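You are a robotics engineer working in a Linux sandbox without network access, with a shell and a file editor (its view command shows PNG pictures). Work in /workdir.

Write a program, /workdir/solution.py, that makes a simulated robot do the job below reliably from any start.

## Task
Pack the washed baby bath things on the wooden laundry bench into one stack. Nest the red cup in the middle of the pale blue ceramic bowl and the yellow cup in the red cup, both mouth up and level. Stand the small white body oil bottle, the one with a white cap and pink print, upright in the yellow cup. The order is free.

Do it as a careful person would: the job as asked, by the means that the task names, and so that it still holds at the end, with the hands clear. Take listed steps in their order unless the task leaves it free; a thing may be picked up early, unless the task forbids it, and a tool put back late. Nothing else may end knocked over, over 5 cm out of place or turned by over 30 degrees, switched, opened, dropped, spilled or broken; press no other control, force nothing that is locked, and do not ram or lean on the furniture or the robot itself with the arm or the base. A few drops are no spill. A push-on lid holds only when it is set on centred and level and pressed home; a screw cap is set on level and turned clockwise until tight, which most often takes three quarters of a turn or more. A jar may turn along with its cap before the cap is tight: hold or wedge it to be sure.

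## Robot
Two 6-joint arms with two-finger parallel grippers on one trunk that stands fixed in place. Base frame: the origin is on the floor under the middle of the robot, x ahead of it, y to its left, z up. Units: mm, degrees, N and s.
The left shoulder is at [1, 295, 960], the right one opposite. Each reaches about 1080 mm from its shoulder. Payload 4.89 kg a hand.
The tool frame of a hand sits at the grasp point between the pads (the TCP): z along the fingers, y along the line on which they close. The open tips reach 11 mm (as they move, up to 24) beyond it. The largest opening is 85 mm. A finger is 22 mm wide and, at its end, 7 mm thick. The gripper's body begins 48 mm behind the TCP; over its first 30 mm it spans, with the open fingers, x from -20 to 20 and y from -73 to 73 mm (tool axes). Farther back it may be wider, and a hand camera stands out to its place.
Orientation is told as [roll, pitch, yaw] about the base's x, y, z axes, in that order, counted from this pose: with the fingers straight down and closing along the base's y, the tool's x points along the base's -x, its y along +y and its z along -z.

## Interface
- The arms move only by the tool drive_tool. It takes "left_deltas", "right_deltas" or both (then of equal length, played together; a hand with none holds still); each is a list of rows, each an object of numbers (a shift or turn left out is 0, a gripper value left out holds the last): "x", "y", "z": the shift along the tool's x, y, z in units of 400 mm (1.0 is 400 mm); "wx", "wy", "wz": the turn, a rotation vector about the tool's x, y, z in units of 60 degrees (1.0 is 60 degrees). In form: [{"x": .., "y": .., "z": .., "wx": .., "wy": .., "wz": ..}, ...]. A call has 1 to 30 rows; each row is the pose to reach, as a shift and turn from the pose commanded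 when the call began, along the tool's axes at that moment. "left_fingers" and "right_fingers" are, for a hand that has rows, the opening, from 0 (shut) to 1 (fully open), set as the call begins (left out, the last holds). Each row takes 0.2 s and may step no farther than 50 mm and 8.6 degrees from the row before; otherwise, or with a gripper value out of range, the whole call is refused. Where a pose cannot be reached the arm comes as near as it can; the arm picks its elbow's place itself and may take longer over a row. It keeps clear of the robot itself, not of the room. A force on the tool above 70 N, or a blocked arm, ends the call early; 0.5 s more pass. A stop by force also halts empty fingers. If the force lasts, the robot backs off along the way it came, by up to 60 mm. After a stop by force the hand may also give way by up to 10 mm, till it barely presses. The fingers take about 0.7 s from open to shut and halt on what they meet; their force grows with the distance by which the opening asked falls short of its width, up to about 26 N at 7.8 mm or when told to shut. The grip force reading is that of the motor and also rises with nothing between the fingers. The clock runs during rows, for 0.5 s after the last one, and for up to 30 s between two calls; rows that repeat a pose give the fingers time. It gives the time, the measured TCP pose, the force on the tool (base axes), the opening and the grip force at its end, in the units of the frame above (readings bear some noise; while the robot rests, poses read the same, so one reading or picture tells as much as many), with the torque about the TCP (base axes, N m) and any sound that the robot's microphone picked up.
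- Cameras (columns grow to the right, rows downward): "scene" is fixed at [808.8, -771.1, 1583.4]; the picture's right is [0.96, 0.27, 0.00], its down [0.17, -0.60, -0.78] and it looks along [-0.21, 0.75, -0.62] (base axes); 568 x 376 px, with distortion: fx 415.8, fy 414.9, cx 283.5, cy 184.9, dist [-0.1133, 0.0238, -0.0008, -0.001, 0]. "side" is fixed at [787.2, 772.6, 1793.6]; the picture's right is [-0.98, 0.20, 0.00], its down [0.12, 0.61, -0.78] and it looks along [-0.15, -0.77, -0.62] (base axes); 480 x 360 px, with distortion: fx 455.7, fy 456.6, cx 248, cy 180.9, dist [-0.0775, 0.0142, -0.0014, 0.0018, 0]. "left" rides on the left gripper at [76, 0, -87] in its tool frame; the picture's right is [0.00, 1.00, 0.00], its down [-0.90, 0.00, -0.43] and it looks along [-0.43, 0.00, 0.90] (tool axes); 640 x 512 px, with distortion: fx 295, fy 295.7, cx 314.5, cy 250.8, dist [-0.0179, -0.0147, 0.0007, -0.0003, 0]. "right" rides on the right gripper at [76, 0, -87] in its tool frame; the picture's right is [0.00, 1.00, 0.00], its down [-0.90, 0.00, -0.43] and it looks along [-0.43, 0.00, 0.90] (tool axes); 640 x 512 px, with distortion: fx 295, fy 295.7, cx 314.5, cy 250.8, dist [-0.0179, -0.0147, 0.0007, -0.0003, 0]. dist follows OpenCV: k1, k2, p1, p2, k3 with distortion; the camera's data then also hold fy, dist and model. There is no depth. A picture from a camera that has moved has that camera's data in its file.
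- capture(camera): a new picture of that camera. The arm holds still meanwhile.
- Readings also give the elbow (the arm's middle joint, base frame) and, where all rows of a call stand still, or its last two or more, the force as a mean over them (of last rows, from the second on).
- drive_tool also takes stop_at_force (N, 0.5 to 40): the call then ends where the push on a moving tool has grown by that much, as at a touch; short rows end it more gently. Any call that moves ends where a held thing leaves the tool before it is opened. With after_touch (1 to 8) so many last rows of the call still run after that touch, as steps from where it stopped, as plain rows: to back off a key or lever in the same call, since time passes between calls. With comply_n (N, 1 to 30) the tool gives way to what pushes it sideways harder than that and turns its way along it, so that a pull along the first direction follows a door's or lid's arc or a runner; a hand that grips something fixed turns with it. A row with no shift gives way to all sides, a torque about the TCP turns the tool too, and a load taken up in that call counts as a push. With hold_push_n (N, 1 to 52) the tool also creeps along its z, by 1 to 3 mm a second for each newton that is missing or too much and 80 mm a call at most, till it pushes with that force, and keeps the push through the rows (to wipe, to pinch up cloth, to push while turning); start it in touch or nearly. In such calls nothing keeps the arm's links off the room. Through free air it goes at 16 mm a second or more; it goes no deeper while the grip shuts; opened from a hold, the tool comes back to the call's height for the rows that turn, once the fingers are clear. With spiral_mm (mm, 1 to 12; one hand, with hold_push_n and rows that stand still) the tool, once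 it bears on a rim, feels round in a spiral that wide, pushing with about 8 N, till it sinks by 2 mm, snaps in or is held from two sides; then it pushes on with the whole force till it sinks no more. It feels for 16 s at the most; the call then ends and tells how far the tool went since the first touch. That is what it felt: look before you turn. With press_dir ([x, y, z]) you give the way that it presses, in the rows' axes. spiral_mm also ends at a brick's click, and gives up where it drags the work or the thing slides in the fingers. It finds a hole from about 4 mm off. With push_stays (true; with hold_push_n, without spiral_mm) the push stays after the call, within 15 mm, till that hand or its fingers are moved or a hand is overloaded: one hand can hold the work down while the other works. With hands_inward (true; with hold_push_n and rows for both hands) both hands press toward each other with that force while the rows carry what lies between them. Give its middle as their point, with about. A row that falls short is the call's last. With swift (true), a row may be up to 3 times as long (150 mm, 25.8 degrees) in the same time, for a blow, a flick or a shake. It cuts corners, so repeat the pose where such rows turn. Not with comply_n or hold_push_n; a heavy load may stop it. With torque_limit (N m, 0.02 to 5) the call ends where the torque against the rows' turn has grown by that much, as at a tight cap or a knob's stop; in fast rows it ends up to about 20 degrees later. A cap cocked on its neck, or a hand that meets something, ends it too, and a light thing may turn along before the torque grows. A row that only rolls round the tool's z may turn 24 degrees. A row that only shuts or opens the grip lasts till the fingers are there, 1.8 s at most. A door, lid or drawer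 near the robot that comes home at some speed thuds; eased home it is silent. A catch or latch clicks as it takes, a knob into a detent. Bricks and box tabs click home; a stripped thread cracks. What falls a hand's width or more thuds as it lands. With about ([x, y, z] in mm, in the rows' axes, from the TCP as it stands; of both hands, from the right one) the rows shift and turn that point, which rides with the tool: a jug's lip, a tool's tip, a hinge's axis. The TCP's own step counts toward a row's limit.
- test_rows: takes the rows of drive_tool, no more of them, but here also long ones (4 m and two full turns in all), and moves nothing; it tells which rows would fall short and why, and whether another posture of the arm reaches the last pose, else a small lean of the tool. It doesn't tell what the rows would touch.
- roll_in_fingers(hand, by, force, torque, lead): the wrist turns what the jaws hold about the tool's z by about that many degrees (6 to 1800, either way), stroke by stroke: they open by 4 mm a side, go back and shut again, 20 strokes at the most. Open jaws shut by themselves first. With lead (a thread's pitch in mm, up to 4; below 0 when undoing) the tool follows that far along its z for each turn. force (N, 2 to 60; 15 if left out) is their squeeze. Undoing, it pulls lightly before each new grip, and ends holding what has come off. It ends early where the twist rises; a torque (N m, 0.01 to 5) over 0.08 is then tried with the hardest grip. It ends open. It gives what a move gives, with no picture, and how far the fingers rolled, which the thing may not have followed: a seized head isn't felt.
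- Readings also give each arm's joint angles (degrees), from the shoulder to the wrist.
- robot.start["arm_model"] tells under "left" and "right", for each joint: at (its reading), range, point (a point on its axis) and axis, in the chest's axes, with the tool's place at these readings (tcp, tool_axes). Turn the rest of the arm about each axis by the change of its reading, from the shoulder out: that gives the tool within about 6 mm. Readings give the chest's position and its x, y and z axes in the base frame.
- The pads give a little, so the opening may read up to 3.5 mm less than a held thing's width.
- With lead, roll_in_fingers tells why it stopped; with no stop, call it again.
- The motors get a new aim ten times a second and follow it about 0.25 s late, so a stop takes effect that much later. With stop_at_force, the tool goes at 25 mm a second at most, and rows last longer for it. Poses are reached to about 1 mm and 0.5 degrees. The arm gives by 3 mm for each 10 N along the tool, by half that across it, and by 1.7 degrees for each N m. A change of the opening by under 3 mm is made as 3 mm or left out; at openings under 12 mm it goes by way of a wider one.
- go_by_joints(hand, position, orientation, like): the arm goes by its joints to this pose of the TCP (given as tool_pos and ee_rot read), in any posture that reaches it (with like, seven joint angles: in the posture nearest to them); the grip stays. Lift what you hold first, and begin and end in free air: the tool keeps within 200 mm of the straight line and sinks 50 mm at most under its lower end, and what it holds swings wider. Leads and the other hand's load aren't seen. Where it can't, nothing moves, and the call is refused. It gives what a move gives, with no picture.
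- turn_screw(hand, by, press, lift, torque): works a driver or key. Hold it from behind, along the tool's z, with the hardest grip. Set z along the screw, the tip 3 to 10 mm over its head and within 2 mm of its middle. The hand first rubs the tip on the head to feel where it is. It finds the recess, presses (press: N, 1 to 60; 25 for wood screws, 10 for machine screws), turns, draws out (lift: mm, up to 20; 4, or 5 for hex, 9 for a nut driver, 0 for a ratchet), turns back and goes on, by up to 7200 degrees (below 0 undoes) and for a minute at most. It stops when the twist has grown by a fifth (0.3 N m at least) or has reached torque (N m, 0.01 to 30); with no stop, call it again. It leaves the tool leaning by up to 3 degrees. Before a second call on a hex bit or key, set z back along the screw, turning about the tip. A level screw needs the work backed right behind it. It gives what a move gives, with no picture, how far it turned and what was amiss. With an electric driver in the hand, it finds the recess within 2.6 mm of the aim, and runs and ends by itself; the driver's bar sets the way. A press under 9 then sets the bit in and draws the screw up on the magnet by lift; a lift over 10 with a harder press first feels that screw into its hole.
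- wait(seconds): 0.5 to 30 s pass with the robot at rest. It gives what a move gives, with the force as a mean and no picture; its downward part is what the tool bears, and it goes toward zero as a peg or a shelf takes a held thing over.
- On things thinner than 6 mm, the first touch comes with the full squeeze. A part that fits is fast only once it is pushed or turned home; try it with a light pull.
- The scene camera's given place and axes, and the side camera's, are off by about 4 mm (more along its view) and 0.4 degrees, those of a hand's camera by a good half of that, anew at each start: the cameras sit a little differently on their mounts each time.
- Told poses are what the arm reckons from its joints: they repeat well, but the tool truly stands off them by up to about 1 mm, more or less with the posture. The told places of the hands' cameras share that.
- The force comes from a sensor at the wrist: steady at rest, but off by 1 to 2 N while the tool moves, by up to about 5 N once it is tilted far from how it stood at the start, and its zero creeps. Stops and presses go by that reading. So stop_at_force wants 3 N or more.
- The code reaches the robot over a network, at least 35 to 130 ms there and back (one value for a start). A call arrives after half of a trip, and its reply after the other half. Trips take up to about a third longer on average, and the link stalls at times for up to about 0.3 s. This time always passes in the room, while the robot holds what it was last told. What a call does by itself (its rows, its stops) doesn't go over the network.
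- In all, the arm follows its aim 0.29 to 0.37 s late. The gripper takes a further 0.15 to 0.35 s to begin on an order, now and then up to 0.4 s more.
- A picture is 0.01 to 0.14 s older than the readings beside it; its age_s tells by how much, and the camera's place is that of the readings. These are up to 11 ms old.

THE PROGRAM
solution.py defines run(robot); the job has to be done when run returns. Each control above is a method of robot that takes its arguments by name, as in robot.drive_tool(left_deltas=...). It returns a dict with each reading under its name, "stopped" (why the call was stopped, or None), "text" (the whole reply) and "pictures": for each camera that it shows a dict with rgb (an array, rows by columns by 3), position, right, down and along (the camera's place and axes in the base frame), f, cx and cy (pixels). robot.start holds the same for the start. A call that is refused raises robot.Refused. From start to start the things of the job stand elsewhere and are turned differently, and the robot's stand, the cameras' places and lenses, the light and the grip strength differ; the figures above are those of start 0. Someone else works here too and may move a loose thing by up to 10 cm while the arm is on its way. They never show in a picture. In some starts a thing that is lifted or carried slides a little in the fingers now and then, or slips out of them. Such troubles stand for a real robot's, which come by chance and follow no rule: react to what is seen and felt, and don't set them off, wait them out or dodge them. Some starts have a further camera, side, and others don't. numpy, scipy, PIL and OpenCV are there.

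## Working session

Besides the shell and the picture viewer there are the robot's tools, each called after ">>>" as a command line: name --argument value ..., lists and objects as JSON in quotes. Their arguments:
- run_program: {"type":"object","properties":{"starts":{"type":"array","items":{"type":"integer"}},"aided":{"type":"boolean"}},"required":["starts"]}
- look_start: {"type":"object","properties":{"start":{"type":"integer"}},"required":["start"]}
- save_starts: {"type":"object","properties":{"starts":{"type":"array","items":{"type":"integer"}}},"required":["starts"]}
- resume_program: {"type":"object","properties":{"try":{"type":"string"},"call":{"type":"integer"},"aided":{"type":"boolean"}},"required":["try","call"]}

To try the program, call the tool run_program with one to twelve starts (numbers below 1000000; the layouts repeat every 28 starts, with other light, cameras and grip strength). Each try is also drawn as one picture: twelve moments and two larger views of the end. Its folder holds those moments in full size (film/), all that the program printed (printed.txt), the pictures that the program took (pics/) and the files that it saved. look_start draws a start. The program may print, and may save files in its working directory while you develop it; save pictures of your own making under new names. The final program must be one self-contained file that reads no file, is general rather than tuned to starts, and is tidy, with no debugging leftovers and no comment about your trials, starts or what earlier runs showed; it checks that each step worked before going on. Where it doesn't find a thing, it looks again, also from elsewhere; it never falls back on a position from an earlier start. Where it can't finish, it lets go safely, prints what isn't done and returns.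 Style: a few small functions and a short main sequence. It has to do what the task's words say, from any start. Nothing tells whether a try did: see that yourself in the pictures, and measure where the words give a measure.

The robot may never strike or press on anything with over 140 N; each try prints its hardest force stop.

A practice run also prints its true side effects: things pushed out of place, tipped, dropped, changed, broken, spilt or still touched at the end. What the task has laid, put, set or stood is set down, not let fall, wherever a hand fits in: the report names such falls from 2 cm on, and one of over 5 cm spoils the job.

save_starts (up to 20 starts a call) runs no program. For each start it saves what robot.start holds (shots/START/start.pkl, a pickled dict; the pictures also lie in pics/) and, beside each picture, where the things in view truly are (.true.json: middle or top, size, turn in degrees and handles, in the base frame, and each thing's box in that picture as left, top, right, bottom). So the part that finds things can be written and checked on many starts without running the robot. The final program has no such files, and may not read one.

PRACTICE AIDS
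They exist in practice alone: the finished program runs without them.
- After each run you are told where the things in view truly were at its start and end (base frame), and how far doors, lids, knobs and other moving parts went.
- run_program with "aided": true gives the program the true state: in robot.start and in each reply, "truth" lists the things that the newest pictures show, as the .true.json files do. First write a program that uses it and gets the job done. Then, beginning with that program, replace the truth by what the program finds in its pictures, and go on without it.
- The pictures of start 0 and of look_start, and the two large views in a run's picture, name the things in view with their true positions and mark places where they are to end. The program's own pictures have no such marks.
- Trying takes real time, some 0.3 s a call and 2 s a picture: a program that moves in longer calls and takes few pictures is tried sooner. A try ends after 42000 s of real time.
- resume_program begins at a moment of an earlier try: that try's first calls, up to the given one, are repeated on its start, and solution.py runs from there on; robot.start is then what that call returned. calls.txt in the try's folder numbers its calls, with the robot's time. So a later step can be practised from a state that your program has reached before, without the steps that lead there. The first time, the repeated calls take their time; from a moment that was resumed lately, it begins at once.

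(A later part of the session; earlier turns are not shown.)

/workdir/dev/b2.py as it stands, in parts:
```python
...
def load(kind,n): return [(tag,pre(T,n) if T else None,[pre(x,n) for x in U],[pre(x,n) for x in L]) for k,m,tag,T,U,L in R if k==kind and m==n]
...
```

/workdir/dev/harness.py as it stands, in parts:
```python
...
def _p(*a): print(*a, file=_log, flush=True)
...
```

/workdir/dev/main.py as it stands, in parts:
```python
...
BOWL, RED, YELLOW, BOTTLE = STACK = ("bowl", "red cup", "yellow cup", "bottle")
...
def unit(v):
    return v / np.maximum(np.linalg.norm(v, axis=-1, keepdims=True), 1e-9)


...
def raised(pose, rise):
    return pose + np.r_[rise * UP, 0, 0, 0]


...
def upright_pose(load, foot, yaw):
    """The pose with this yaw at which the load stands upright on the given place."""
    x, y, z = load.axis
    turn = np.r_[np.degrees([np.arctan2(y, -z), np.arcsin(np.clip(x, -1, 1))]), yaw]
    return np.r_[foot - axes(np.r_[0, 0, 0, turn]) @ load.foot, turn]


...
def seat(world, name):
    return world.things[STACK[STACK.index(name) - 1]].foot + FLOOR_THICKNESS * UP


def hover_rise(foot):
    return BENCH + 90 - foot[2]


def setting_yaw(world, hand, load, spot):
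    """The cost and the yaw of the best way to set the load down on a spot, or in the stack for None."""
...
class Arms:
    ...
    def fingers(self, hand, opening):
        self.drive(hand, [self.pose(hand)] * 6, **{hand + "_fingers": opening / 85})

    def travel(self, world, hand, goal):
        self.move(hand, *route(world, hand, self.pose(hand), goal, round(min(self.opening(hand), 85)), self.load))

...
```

```bash
cd /workdir/runs; for d in 012_*; do echo "== $d"; grep -E '^(survey|plan_transfer|!!|lower|real|sight)' $d/log.txt | cut -c1-330; done | head -200
```

```text
== 012_start107
survey (['bowl'], ['bowl@[689.0, -140.0, 930.0] tilt 0 sc 0.97 err [-1.2, 0.8, 0.5]', 'red cup@[886.0, -77.0, 922.0] tilt 0 sc 0.87 err [-0.4, 0.6, -0.5]', 'yellow cup@[709.0, -361.0, 922.0] tilt 0 sc 0.92 err [0.2, -0.0, -0.5]', 'bottle@[885.0, -297.0, 955.0] tilt 0 sc 0.76 err [-1.0, 0.9, 0.5]'])
plan_transfer ('red cup', 'right', 2.0, [885.0, -78.0, 948.0, -0.0, -20.0, 20.0], None, 'room', 19.9)
!! sight the red cup is not where it was
!! pick the red cup is not where it was
survey (['bowl'], ['bowl@[689.0, -140.0, 930.0] tilt 0 sc 0.98 err [-1.4, 0.5, 0.5]', 'red cup@[823.0, -30.0, 922.0] tilt 0 sc 0.87 err [-1.7, 0.6, -0.5]', 'yellow cup@[709.0, -361.0, 922.0] tilt 0 sc 0.86 err [0.2, 0.1, -0.5]', 'bottle@[885.0, -297.0, 955.0] tilt 0 sc 0.72 err [-1.4, 0.8, 0.5]'])
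plan_transfer ('red cup', 'right', 1.0, [822.0, -31.0, 948.0, -0.0, -20.0, 20.0], None, 'room', 24.7)
sight red cup@[825.0, -31.0, 922.0] tilt 0 sc 0.90 err [-0.4, 0.1, -0.5]
sight red cup@[825.0, -31.0, 922.0] tilt 0 sc 0.90 err [0.3, 0.3, -0.5]
lower (np.float64(0.1945763414397561), [688.9, -141.4, 952.0, 0.0, -20.0, 15.0])
plan_transfer ('yellow cup', 'right', 0.0, [709.0, -361.0, 951.0, 0.0, 0.0, -10.0], None, 'room', 36.2)
sight yellow cup@[709.0, -361.0, 922.0] tilt 0 sc 0.94 err [0.1, 0.1, -0.5]
sight yellow cup@[709.0, -361.0, 922.0] tilt 0 sc 0.93 err [-0.1, 0.3, -0.5]
lower (np.float64(8.413547644807636), [690.7, -141.4, 959.2, 0.0, 0.0, 15.0])
plan_transfer ('bottle', 'right', 6.3, [883.0, -297.0, 976.0, 0.0, -15.0, 0.0], None, 'room', 23.1)
sight bottle@[885.0, -298.0, 955.0] tilt 0 sc 0.74 err [-0.8, 0.3, 0.5]
sight bottle@[885.0, -298.0, 955.0] tilt 0 sc 0.76 err [-0.7, 0.2, 0.5]
lower (np.float64(0.26370133513114524), [689.3, -142.3, 987.5, 0.0, -15.0, 15.0])
survey (['bowl', 'red cup', 'yellow cup', 'bottle'], ['bowl@[689.0, -141.0, 930.0] tilt 0 sc 0.91 err [-0.8, 0.3, 0.5]', 'red cup@[690.0, -141.0, 926.0] tilt 0 sc 0.40 err [-2.0, 1.4, -0.5]', 'yellow cup@[691.0, -141.0, 930.0] tilt 0 sc 0.47 err [-0.7, 0.8, -0.5]', 'bottle@[692.0, -140.0, 967.0] tilt 0 sc 0.89 err [-0.4, 0.1, 0.
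real 314 MB 308
== 012_start114
survey (['bowl'], ['bowl@[693.0, 58.0, 930.0] tilt 0 sc 0.94 err [-1.2, -0.2, 0.5]', 'red cup@[834.0, 78.0, 922.0] tilt 0 sc 0.83 err [-1.7, 0.1, -0.5]', 'yellow cup@[661.0, -163.0, 922.0] tilt 0 sc 0.69 err [-0.4, -0.4, -0.5]', 'bottle@[900.0, -54.0, 955.0] tilt 0 sc 0.63 err [0.1, 1.2, 0.5]'])
plan_transfer ('red cup', 'left', 1.0, [833.0, 78.0, 948.0, 0.0, -20.0, -10.0], None, 'room', 19.2)
!! sight the red cup is not where it was
!! pick the red cup is not where it was
survey (['bowl'], ['bowl@[692.0, 58.0, 930.0] tilt 0 sc 0.91 err [-1.5, -0.3, 0.5]', 'red cup@[901.0, 37.0, 922.0] tilt 0 sc 0.87 err [-1.4, 1.1, -0.5]', 'yellow cup@[660.0, -163.0, 922.0] tilt 0 sc 0.62 err [-0.9, -0.3, -0.5]', 'bottle@[899.0, -54.0, 955.0] tilt 0 sc 0.63 err [-0.7, 1.4, 0.5]'])
plan_transfer ('red cup', 'left', 3.5, [900.0, 38.0, 948.0, -0.0, -20.0, -30.0], None, 'room', 25.6)
sight red cup@[901.0, 37.0, 922.0] tilt 0 sc 0.87 err [-0.9, 0.6, -0.5]
sight red cup@[901.0, 37.0, 922.0] tilt 0 sc 0.88 err [-0.8, 0.6, -0.5]
lower (np.float64(0.8945763414396879), [691.8, 58.8, 952.0, 0.0, -20.0, -15.0])
plan_transfer ('yellow cup', 'right', 0.3, [659.0, -164.0, 951.0, -0.0, -10.0, 10.0], None, 'room', 40.3)
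sight yellow cup@[660.0, -164.0, 922.0] tilt 0 sc 0.80 err [-0.9, -0.5, -0.5]
sight yellow cup@[660.0, -163.0, 922.0] tilt 0 sc 0.77 err [-0.8, -0.1, -0.5]
lower (np.float64(9.60753375696595), [690.4, 56.8, 959.1, 0.0, -10.0, 30.0])
plan_transfer ('bottle', 'right', 10.6, [896.0, -55.0, 975.0, 0.0, -25.0, 20.0], None, 'room', 31.4)
sight bottle@[900.0, -55.0, 955.0] tilt 0 sc 0.65 err [-0.2, 0.4, 0.5]
sight bottle@[900.0, -55.0, 955.0] tilt 0 sc 0.67 err [-0.0, 0.3, 0.5]
lower (np.float64(0.7288502496664933), [688.4, 54.6, 987.1, 0.0, -25.0, 30.0])
survey (['bowl', 'red cup', 'yellow cup', 'bottle'], ['bowl@[693.0, 58.0, 930.0] tilt 0 sc 0.90 err [-1.2, 0.1, 0.5]', 'red cup@[692.0, 58.0, 926.0] tilt 0 sc 0.48 err [-0.1, 0.5, -0.5]', 'yellow cup@[692.0, 57.0, 930.0] tilt 0 sc 0.52 err [-0.4, 0.0, -0.5]', 'bottle@[691.0, 59.0, 967.0] tilt 0 sc 0.79 err [-0.5, 0.9, 0.5]'])
real 360 MB 313
== 012_start116
survey (['bowl'], ['bowl@[654.0, 48.0, 930.0] tilt 0 sc 0.93 err [-0.2, -0.3, 0.5]', 'red cup@[871.0, 48.0, 922.0] tilt 0 sc 0.69 err [-0.8, -1.1, -0.5]', 'yellow cup@[607.0, -219.0, 922.0] tilt 0 sc 0.87 err [-0.6, -0.8, -0.5]', 'bottle@[796.0, 54.0, 955.0] tilt 0 sc 0.51 err [0.9, 0.4, 0.5]'])
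plan_transfer ('red cup', 'left', 18.0, [871.0, 48.0, 945.0, -9.0, 10.0, 50.0], None, 'room', 10.8)
sight red cup@[873.0, 50.0, 922.0] tilt 0 sc 0.95 err [0.6, 1.2, -0.5]
sight red cup@[872.0, 50.0, 922.0] tilt 0 sc 0.93 err [0.3, 1.4, -0.5]
lower (np.float64(0.890721899236155), [654.3, 49.4, 948.6, -9.0, 10.0, -15.0])
plan_transfer ('yellow cup', 'right', 0.2, [607.0, -219.0, 951.0, 0.0, 0.0, 10.0], None, 'room', 42.1)
!! sight the yellow cup is not where it was
!! pick the yellow cup is not where it was
survey (['bowl', 'red cup'], ['bowl@[655.0, 49.0, 930.0] tilt 0 sc 0.95 err [-0.4, 0.1, 0.5]', 'red cup@[657.0, 49.0, 926.0] tilt 0 sc 0.94 err [0.9, 0.9, -0.5]', 'yellow cup@[652.0, -141.0, 922.0] tilt 0 sc 0.59 err [-1.4, -0.9, -0.5]', 'bottle@[796.0, 54.0, 955.0] tilt 0 sc 0.49 err [1.0, -0.0, 0.5]'])
plan_transfer ('yellow cup', 'right', 0.2, [652.0, -141.0, 951.0, 0.0, 0.0, 10.0], None, 'room', 42.1)
sight yellow cup@[652.0, -141.0, 922.0] tilt 0 sc 0.74 err [-1.0, -1.3, -0.5]
sight yellow cup@[652.0, -140.0, 922.0] tilt 0 sc 0.82 err [-0.9, -0.4, -0.5]
lower (np.float64(7.913547644807636), [655.7, 47.4, 959.2, 0.0, 0.0, 30.0])
plan_transfer ('bottle', 'left', 5.5, [796.0, 54.0, 976.0, 0.0, 0.0, -20.0], None, 'room', 52.4)
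sight bottle@[796.0, 55.0, 955.0] tilt 0 sc 0.51 err [1.0, 0.8, 0.5]
sight bottle@[796.0, 55.0, 955.0] tilt 0 sc 0.56 err [0.9, 1.1, 0.5]
lower (np.float64(-0.1021504961950086), [655.4, 50.2, 987.8, 0.0, 0.0, -15.0])
survey (['bowl', 'red cup', 'yellow cup', 'bottle'], ['bowl@[654.0, 49.0, 930.0] tilt 0 sc 0.91 err [-0.9, 0.1, 0.5]', 'red cup@[656.0, 49.0, 926.0] tilt 0 sc 0.47 err [0.3, -0.3, -0.5]', 'yellow cup@[656.0, 48.0, 930.0] tilt 0 sc 0.54 err [-0.3, -1.1, -0.5]', 'bottle@[655.0, 51.0, 967.0] tilt 0 sc 0.77 err [0.3, 0.3, 0.5]'])
real 361 MB 314
== 012_start118
survey (['bowl'], ['bowl@[819.0, -65.0, 930.0] tilt 0 sc 0.95 err [-1.5, 0.0, 0.5]', 'red cup@[812.0, 60.0, 922.0] tilt 0 sc 0.88 err [-0.9, 0.1, -0.5]', 'yellow cup@[644.0, -57.0, 922.0] tilt 0 sc 0.79 err [-0.2, -0.6, -0.5]', 'bottle@[1008.0, -18.0, 955.0] tilt 0 sc 0.75 err [-2.7, 0.0, 0.5]'])
plan_transfer ('red cup', 'right', 2.8, [812.0, 59.0, 948.0, 0.0, -20.0, 60.0], None, 'room', 18.5)
sight red cup@[811.0, 61.0, 922.0] tilt 0 sc 0.86 err [-1.6, 1.3, -0.5]
sight red cup@[811.0, 62.0, 922.0] tilt 0 sc 0.83 err [-1.6, 1.5, -0.5]
lower (np.float64(-0.1054236585603121), [816.8, -64.2, 952.0, 0.0, -20.0, 15.0])
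plan_transfer ('yellow cup', 'right', 1.0, [642.0, -57.0, 951.0, -0.0, -20.0, 20.0], None, 'room', 38.8)
sight yellow cup@[643.0, -56.0, 922.0] tilt 0 sc 0.83 err [-1.3, 0.1, -0.5]
sight yellow cup@[643.0, -55.0, 922.0] tilt 0 sc 0.83 err [-1.1, 0.6, -0.5]
lower (np.float64(11.186636372982093), [815.4, -65.3, 958.8, 0.0, -20.0, 15.0])
plan_transfer ('bottle', 'right', 25.6, [1004.0, -22.0, 974.0, 0.0, -45.0, 40.0], None, 'room', 11.8)
sight bottle@[1009.0, -17.0, 955.0] tilt 0 sc 0.78 err [-2.3, 0.5, 0.5]
sight bottle@[1009.0, -17.0, 955.0] tilt 0 sc 0.78 err [-2.5, 0.8, 0.5]
lower (np.float64(0.5830464763025702), [810.1, -66.7, 985.5, 0.0, -45.0, 15.0])
survey (['bowl', 'red cup', 'yellow cup', 'bottle'], ['bowl@[818.0, -66.0, 930.0] tilt 0 sc 0.85 err [-1.7, -0.4, 0.5]', 'red cup@[816.0, -66.0, 926.0] tilt 0 sc 0.38 err [-3.1, 0.3, -0.5]', 'yellow cup@[818.0, -66.0, 930.0] tilt 0 sc 0.44 err [-0.6, 0.2, -0.5]', 'bottle@[818.0, -65.0, 967.0] tilt 0 sc 0.76 err [-1.1, 0.5, 0.5]'
real 251 MB 301
== 012_start119
survey (['bowl'], ['bowl@[679.0, 26.0, 930.0] tilt 0 sc 0.96 err [-1.5, -1.0, 0.5]', 'red cup@[819.0, -13.0, 922.0] tilt 0 sc 0.83 err [-1.7, -0.9, -0.5]', 'yellow cup@[627.0, -377.0, 922.0] tilt 0 sc 0.88 err [-1.5, -1.0, -0.5]', 'bottle@[923.0, 24.0, 955.0] tilt 0 sc 0.82 err [-2.5, 0.6, 0.5]'])
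plan_transfer ('red cup', 'right', 1.0, [818.0, -13.0, 948.0, -0.0, -20.0, 20.0], None, 'room', 24.5)
sight red cup@[820.0, -13.0, 922.0] tilt 0 sc 0.85 err [-1.1, -0.8, -0.5]
sight red cup@[820.0, -12.0, 922.0] tilt 0 sc 0.88 err [-1.0, -0.5, -0.5]
lower (np.float64(0.29457634143966516), [677.6, 25.4, 952.0, 0.0, -20.0, 30.0])
plan_transfer ('yellow cup', 'right', 0.3, [626.0, -377.0, 951.0, 0.0, -10.0, -10.0], None, 'room', 40.3)
sight yellow cup@[628.0, -376.0, 922.0] tilt 0 sc 0.89 err [-1.4, -0.3, -0.5]
sight yellow cup@[628.0, -376.0, 922.0] tilt 0 sc 0.88 err [-1.0, -0.3, -0.5]
lower (np.float64(9.307533756965881), [677.8, 24.9, 959.1, 0.0, -10.0, 30.0])
plan_transfer ('bottle', 'left', 13.0, [919.0, 24.0, 975.0, 0.0, -25.0, -10.0], None, 'room', 15.8)
sight bottle@[924.0, 23.0, 955.0] tilt 0 sc 0.84 err [-1.3, -0.1, 0.5]
sight bottle@[923.0, 23.0, 955.0] tilt 0 sc 0.82 err [-1.7, -0.2, 0.5]
!! place the bottle slipped out of the fingers
survey (['bowl', 'red cup', 'yellow cup'], ['bowl@[678.0, 26.0, 930.0] tilt 0 sc 0.97 err [-1.8, -1.3, 0.5]', 'red cup@[679.0, 25.0, 926.0] tilt 0 sc 0.49 err [-1.2, -0.8, -0.5]', 'yellow cup@[679.0, 26.0, 930.0] tilt 0 sc 0.89 err [-0.8, -0.5, -0.5]', 'bottle@[848.0, 24.0, 955.0] tilt 0 sc 0.76 err [-1.8, 0.6, 0.5]'])
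plan_transfer ('bottle', 'left', 8.5, [846.0, 24.0, 976.0, 0.0, -15.0, -20.0], None, 'room', 31.3)
sight bottle@[849.0, 23.0, 955.0] tilt 0 sc 0.80 err [-1.4, 0.3, 0.5]
sight bottle@[848.0, 23.0, 955.0] tilt 0 sc 0.79 err [-1.5, 0.2, 0.5]
lower (np.float64(1.0637013351312135), [677.1, 26.8, 987.5, 0.0, -15.0, -15.0])
survey (['bowl', 'red cup', 'yellow cup', 'bottle'], ['bowl@[678.0, 26.0, 930.0] tilt 0 sc 0.93 err [-1.7, -1.1, 0.5]', 'red cup@[678.0, 26.0, 926.0] tilt 0 sc 0.42 err [-1.6, -0.2, -0.5]', 'yellow cup@[679.0, 25.0, 930.0] tilt 0 sc 0.51 err [-0.7, -0.5, -0.5]', 'bottle@[679.0, 26.0, 967.0] tilt 0 sc 0.77 err [-1.1, -0.1, 0.5]']
real 357 MB 315
== 012_start120
survey (['bowl'], ['bowl@[796.0, 46.0, 930.0] tilt 0 sc 0.95 err [-1.3, 2.2, 0.5]', 'red cup@[862.0, 163.0, 922.0] tilt 0 sc 0.67 err [-1.0, 2.9, -0.5]', 'yellow cup@[674.0, -68.0, 922.0] tilt 0 sc 0.78 err [-0.2, 1.0, -0.5]', 'bottle@[897.0, -14.0, 955.0] tilt 0 sc 0.66 err [-0.8, 2.0, 0.5]'])
plan_transfer ('red cup', 'left', 4.5, [861.0, 162.0, 948.0, 0.0, -20.0, 60.0], None, 'room', 18.4)
sight red cup@[862.0, 161.0, 922.0] tilt 0 sc 0.88 err [-1.1, 1.1, -0.5]
sight red cup@[862.0, 161.0, 922.0] tilt 0 sc 0.89 err [-1.0, 1.1, -0.5]
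lower (np.float64(0.6945763414397561), [795.0, 45.5, 952.0, 0.0, -20.0, -15.0])
plan_transfer ('yellow cup', 'left', 1.0, [672.0, -67.0, 951.0, -0.0, -20.0, -30.0], None, 'room', 38.8)
sight yellow cup@[674.0, -68.0, 922.0] tilt 0 sc 0.89 err [-0.4, 1.1, -0.5]
sight yellow cup@[674.0, -69.0, 922.0] tilt 0 sc 0.81 err [0.3, 0.3, -0.5]
lower (np.float64(11.686636372982093), [792.2, 48.4, 958.8, 0.0, -20.0, -15.0])
plan_transfer ('bottle', 'right', 11.4, [894.0, -15.0, 975.0, 0.0, -25.0, 20.0], None, 'room', 17.8)
sight bottle@[899.0, -15.0, 955.0] tilt 0 sc 0.71 err [0.8, 0.9, 0.5]
sight bottle@[899.0, -15.0, 955.0] tilt 0 sc 0.70 err [0.6, 0.6, 0.5]
lower (np.float64(-0.3711497503334158), [792.0, 44.7, 987.1, 0.0, -25.0, 30.0])
survey (['bowl', 'red cup', 'yellow cup', 'bottle'], ['bowl@[795.0, 47.0, 930.0] tilt 0 sc 0.87 err [-2.1, 1.7, 0.5]', 'red cup@[793.0, 48.0, 926.0] tilt 0 sc 0.42 err [-2.5, 1.9, -0.5]', 'yellow cup@[794.0, 48.0, 930.0] tilt 0 sc 0.45 err [-1.0, 2.0, -0.5]', 'bottle@[794.0, 47.0, 967.0] tilt 0 sc 0.75 err [-0.7, 1.7, 0.5]'])
real 266 MB 299
== 012_start121
survey (['bowl'], ['bowl@[748.0, -59.0, 930.0] tilt 0 sc 0.97 err [-1.3, -1.1, 0.5]', 'red cup@[893.0, 59.0, 922.0] tilt 0 sc 0.84 err [-0.5, -0.8, -0.5]', 'yellow cup@[732.0, -196.0, 922.0] tilt 0 sc 0.84 err [-0.6, -1.2, -0.5]', 'bottle@[998.0, 11.0, 955.0] tilt 0 sc 0.77 err [-3.8, -1.3, 0.5]'])
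plan_transfer ('red cup', 'left', 8.2, [893.0, 59.0, 945.0, -9.0, -20.0, 50.0], None, 'room', 17.2)
sight red cup@[893.0, 60.0, 922.0] tilt 0 sc 0.89 err [0.1, -0.4, -0.5]
sight red cup@[893.0, 60.0, 922.0] tilt 0 sc 0.87 err [0.2, -0.2, -0.5]
lower (np.float64(0.5728224969479925), [749.1, -58.7, 948.6, -9.0, -20.0, -30.0])
plan_transfer ('yellow cup', 'right', 0.3, [731.0, -197.0, 951.0, 0.0, -10.0, 20.0], None, 'room', 20.5)
sight yellow cup@[732.0, -196.0, 922.0] tilt 0 sc 0.88 err [-0.6, -0.7, -0.5]
sight yellow cup@[733.0, -195.0, 922.0] tilt 0 sc 0.80 err [-0.4, -0.1, -0.5]
lower (np.float64(9.907533756965904), [745.8, -58.8, 959.1, 0.0, -10.0, 15.0])
plan_transfer ('bottle', 'left', 17.8, [993.0, 13.0, 974.0, 0.0, -45.0, -20.0], None, 'room', 15.1)
sight bottle@[1002.0, 12.0, 955.0] tilt 0 sc 0.82 err [-0.4, -0.5, 0.5]
sight bottle@[1001.0, 12.0, 955.0] tilt 0 sc 0.82 err [-0.7, -0.3, 0.5]
lower (np.float64(-0.5169535236975662), [743.5, -55.9, 985.5, 0.0, -45.0, -30.0])
survey (['bowl', 'red cup', 'yellow cup', 'bottle'], ['bowl@[748.0, -59.0, 930.0] tilt 0 sc 0.92 err [-1.5, -1.1, 0.5]', 'red cup@[746.0, -59.0, 926.0] tilt 0 sc 0.45 err [-2.3, -0.4, -0.5]', 'yellow cup@[747.0, -60.0, 930.0] tilt 0 sc 0.46 err [-1.0, -1.6, -0.5]', 'bottle@[748.0, -59.0, 967.0] tilt 0 sc 0.78 err [-1.3, 0.0, 0.5
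real 262 MB 311
== 012_start122
survey (['bowl'], ['bowl@[775.0, 105.0, 930.0] tilt 0 sc 0.95 err [-1.8, -1.6, 0.5]', 'red cup@[912.0, 160.0, 922.0] tilt 0 sc 0.79 err [-0.9, -0.4, -0.5]', 'yellow cup@[746.0, -50.0, 922.0] tilt 0 sc 0.76 err [-0.5, -1.5, -0.5]', 'bottle@[918.0, 83.0, 955.0] tilt 0 sc 0.68 err [1.7, 0.9, 0.5]'])
plan_transfer ('red cup', 'left', 8.1, [912.0, 160.0, 945.0, -9.0, 0.0, 60.0], None, 'room', 16.5)
sight red cup@[913.0, 161.0, 922.0] tilt 0 sc 0.87 err [-0.4, 0.9, -0.5]
sight red cup@[913.0, 161.0, 922.0] tilt 0 sc 0.89 err [-0.4, 0.9, -0.5]
lower (np.float64(0.7967494143308613), [776.1, 107.7, 948.6, -9.0, 0.0, 15.0])
plan_transfer ('yellow cup', 'left', 0.5, [745.0, -50.0, 951.0, 0.0, -10.0, -30.0], None, 'room', 30.9)
sight yellow cup@[745.0, -48.0, 922.0] tilt 0 sc 0.88 err [-0.6, 1.3, -0.5]
sight yellow cup@[745.0, -47.0, 922.0] tilt 0 sc 0.85 err [-0.6, 1.6, -0.5]
lower (np.float64(10.307533756965881), [774.6, 108.5, 959.1, 0.0, -10.0, -15.0])
plan_transfer ('bottle', 'left', 10.9, [915.0, 84.0, 975.0, 0.0, -25.0, -20.0], None, 'room', 40.8)
sight bottle@[917.0, 83.0, 955.0] tilt 0 sc 0.72 err [0.6, 0.9, 0.5]
sight bottle@[917.0, 83.0, 955.0] tilt 0 sc 0.71 err [1.0, 0.8, 0.5]
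lower (np.float64(0.42885024966653873), [772.0, 109.0, 987.1, 0.0, -25.0, -15.0])
survey (['bowl', 'red cup', 'yellow cup', 'bottle'], ['bowl@[774.0, 107.0, 930.0] tilt 0 sc 0.91 err [-2.6, -1.6, 0.5]', 'red cup@[774.0, 106.0, 926.0] tilt 0 sc 0.34 err [-3.1, -1.1, -0.5]', 'yellow cup@[775.0, 106.0, 930.0] tilt 0 sc 0.49 err [-2.2, -1.2, -0.5]', 'bottle@[774.0, 109.0, 967.0] tilt 0 sc 0.78 err [0.1, 0.7, 0.5]
real 257 MB 307
== 012_start123
survey (['bowl'], ['bowl@[653.0, 121.0, 930.0] tilt 0 sc 0.97 err [-0.8, -1.2, 0.5]', 'red cup@[813.0, 160.0, 922.0] tilt 0 sc 0.88 err [0.1, -0.4, -0.5]', 'yellow cup@[657.0, -12.0, 922.0] tilt 0 sc 0.75 err [-0.3, -1.2, -0.5]', 'bottle@[636.0, -98.0, 955.0] tilt 0 sc 0.67 err [-0.8, -1.0, 0.5]'])
plan_transfer ('red cup', 'left', 1.6, [813.0, 160.0, 948.0, 0.0, 0.0, -60.0], None, 'room', 18.2)
sight red cup@[812.0, 159.0, 922.0] tilt 0 sc 0.86 err [-0.8, -0.7, -0.5]
sight red cup@[812.0, 159.0, 922.0] tilt 0 sc 0.84 err [-1.1, -1.1, -0.5]
lower (np.float64(0.8016949456869042), [653.0, 121.0, 952.2, 0.0, 0.0, -15.0])
plan_transfer ('yellow cup', 'left', 0.3, [657.0, -12.0, 951.0, 0.0, 0.0, -60.0], None, 'room', 23.8)
sight yellow cup@[656.0, -12.0, 922.0] tilt 0 sc 0.88 err [-0.6, -1.2, -0.5]
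sight yellow cup@[656.0, -12.0, 922.0] tilt 0 sc 0.88 err [-0.6, -1.2, -0.5]
lower (np.float64(9.013547644807659), [651.1, 120.0, 959.2, 0.0, 0.0, -15.0])
plan_transfer ('bottle', 'left', 3.3, [636.0, -98.0, 976.0, 0.0, 0.0, -30.0], None, 'room', 61.1)
sight bottle@[636.0, -98.0, 955.0] tilt 0 sc 0.74 err [-0.8, -1.1, 0.5]
sight bottle@[636.0, -98.0, 955.0] tilt 0 sc 0.74 err [-0.7, -1.1, 0.5]
lower (np.float64(0.29784950380496866), [651.0, 119.7, 987.8, 0.0, 0.0, -15.0])
survey (['bowl', 'red cup', 'yellow cup', 'bottle'], ['bowl@[653.0, 120.0, 930.0] tilt 0 sc 0.96 err [-0.7, -1.3, 0.5]', 'red cup@[652.0, 120.0, 926.0] tilt 0 sc 0.71 err [-0.2, -1.5, -0.5]', 'yellow cup@[652.0, 119.0, 930.0] tilt 0 sc 0.72 err [-0.1, -1.6, -0.5]', 'bottle@[651.0, 119.0, 967.0] tilt 0 sc 0.94 err [-0.9, -1.3, 0.
real 241 MB 304
== 012_start124
survey (['bowl'], ['bowl@[694.0, 60.0, 930.0] tilt 0 sc 0.96 err [-0.6, -1.2, 0.5]', 'red cup@[863.0, 110.0, 922.0] tilt 0 sc 0.86 err [0.2, -0.4, -0.5]', 'yellow cup@[712.0, -216.0, 922.0] tilt 0 sc 0.78 err [0.0, -0.3, -0.5]', 'bottle@[668.0, -69.0, 955.0] tilt 0 sc 0.69 err [-0.3, -1.6, 0.5]'])
plan_transfer ('red cup', 'left', 9.4, [863.0, 110.0, 948.0, 0.0, 10.0, 120.0], None, 'room', 14.4)
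!! sight the red cup is not where it was
!! pick the red cup is not where it was
survey (['bowl'], ['bowl@[694.0, 60.0, 930.0] tilt 0 sc 0.96 err [-1.0, -1.5, 0.5]', 'red cup@[892.0, 20.0, 922.0] tilt 0 sc 0.83 err [0.3, -1.5, -0.5]', 'yellow cup@[712.0, -217.0, 922.0] tilt 0 sc 0.78 err [-0.2, -1.3, -0.5]', 'bottle@[668.0, -68.0, 955.0] tilt 0 sc 0.70 err [-0.4, -1.4, 0.5]'])
plan_transfer ('red cup', 'left', 3.5, [891.0, 20.0, 948.0, 0.0, -20.0, -20.0], None, 'room', 24.7)
sight red cup@[892.0, 20.0, 922.0] tilt 0 sc 0.90 err [0.1, -0.6, -0.5]
sight red cup@[893.0, 20.0, 922.0] tilt 0 sc 0.90 err [0.6, -0.5, -0.5]
lower (np.float64(0.09457634143973337), [693.9, 60.8, 952.0, 0.0, -20.0, -15.0])
plan_transfer ('yellow cup', 'right', 0.3, [711.0, -217.0, 951.0, -0.0, -10.0, 10.0], None, 'room', 31.6)
sight yellow cup@[712.0, -217.0, 922.0] tilt 0 sc 0.86 err [-0.1, -0.5, -0.5]
sight yellow cup@[712.0, -216.0, 922.0] tilt 0 sc 0.69 err [0.1, -0.3, -0.5]
lower (np.float64(10.407533756965904), [694.0, 58.4, 959.1, 0.0, -10.0, 30.0])
plan_transfer ('bottle', 'left', 3.6, [668.0, -68.0, 976.0, 0.0, 0.0, -30.0], None, 'room', 25.5)
sight bottle@[668.0, -68.0, 955.0] tilt 0 sc 0.75 err [-0.4, -0.8, 0.5]
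sight bottle@[668.0, -67.0, 955.0] tilt 0 sc 0.74 err [-0.1, -0.2, 0.5]
lower (np.float64(-0.0021504961950995494), [695.2, 59.1, 987.8, 0.0, 0.0, -15.0])
survey (['bowl', 'red cup', 'yellow cup', 'bottle'], ['bowl@[694.0, 59.0, 930.0] tilt 0 sc 0.94 err [-0.5, -0.9, 0.5]', 'red cup@[694.0, 58.0, 926.0] tilt 0 sc 0.53 err [-0.7, -0.9, -0.5]', 'yellow cup@[695.0, 58.0, 930.0] tilt 0 sc 0.49 err [0.2, -1.7, -0.5]', 'bottle@[696.0, 59.0, 967.0] tilt 0 sc 0.79 err [-0.1, -1.3, 0.5]'])
real 360 MB 304
```

View /workdir/runs/012_start119/film.png

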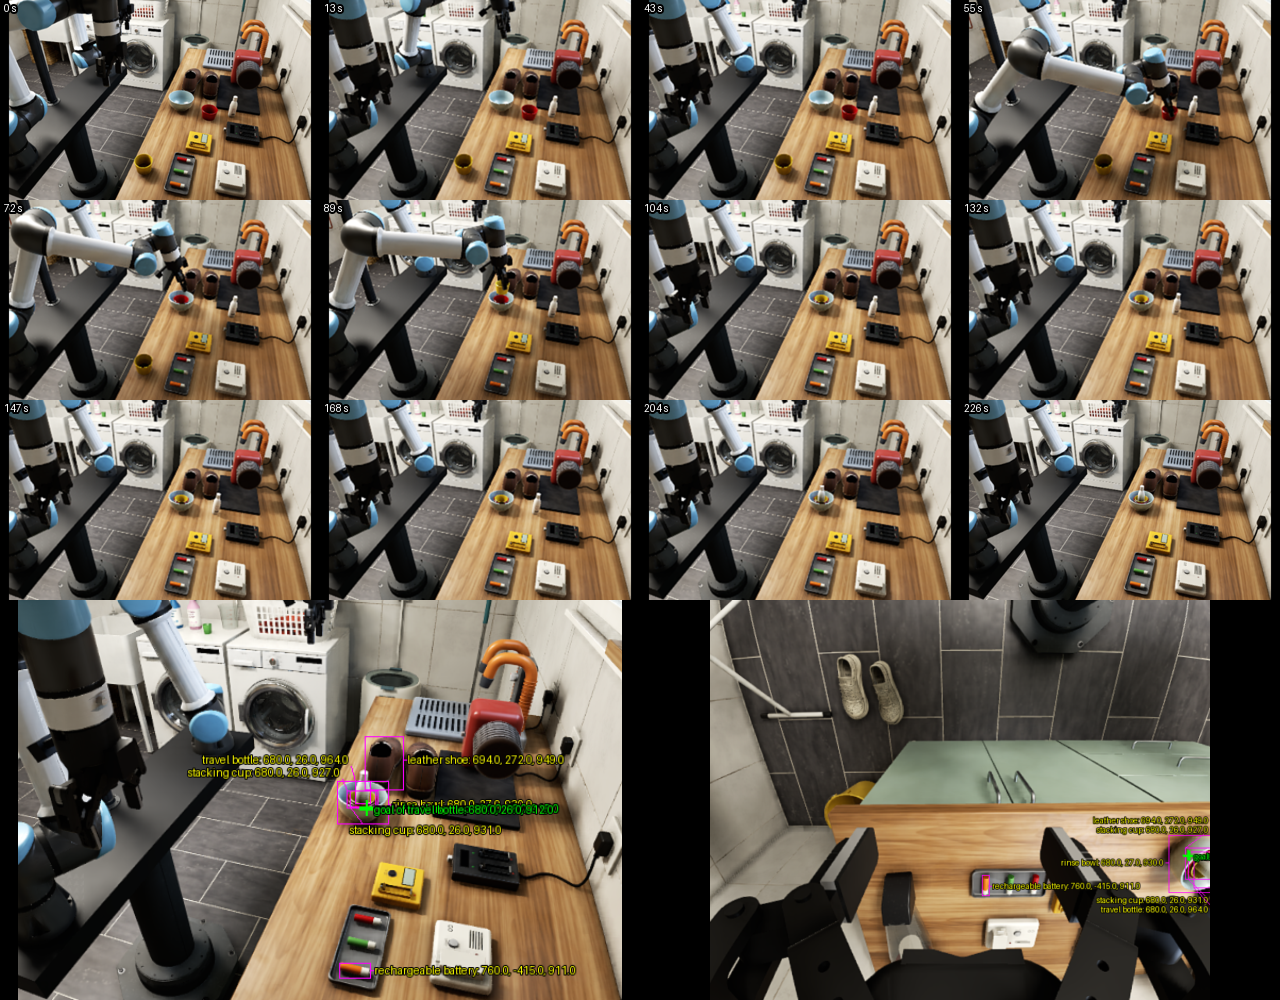

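```bash
cd /workdir/dev; cat > drop.py <<'E'

# ======== dev: forced drops
import os, re
_n = int(re.findall(r'start(\d+)', os.getcwd())[-1]) if re.findall(r'start(\d+)', os.getcwd()) else None
_p('cwd', os.getcwd())
_place = place; _done = []
def place(arms, world, spot):
    seed = _n if _n is not None else int(abs(arms.robot.start['left_tool_pos'][0] * 10 + arms.robot.start['pictures']['scene']['position'][0] * 10))
    name, off = SCEN[seed % len(SCEN)]
    if arms.load.name == name and not _done and spot is None:
        _done.append(1); hand = arms.hand; foot = seat(world, name)
        yaw = setting_yaw(world, hand, arms.load, None)[1]
        d = unit((arms.origin[:3] - foot) * [1, 1, 0]) * off
        arms.travel(world, hand, raised(upright_pose(arms.load, foot + d, yaw), hover_rise(foot)))
        _p('!! DROP', name, off); load, arms.load = arms.load, None
        arms.fingers(hand, min(85, 2 * load.radius + 12)); arms.load = load
        arms.fingers(hand, 2 * load.radius - 10)
    return _place(arms, world, spot)
SCEN = [(RED, 15), (RED, 40), (YELLOW, 15), (YELLOW, 40), (BOTTLE, 20), (BOTTLE, 40), (YELLOW, 68), (RED, 68), (BOTTLE, 62), (RED, 28)]
E
cat main.py harness.py drop.py > ../solution.py
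```

```text
(no output)
```

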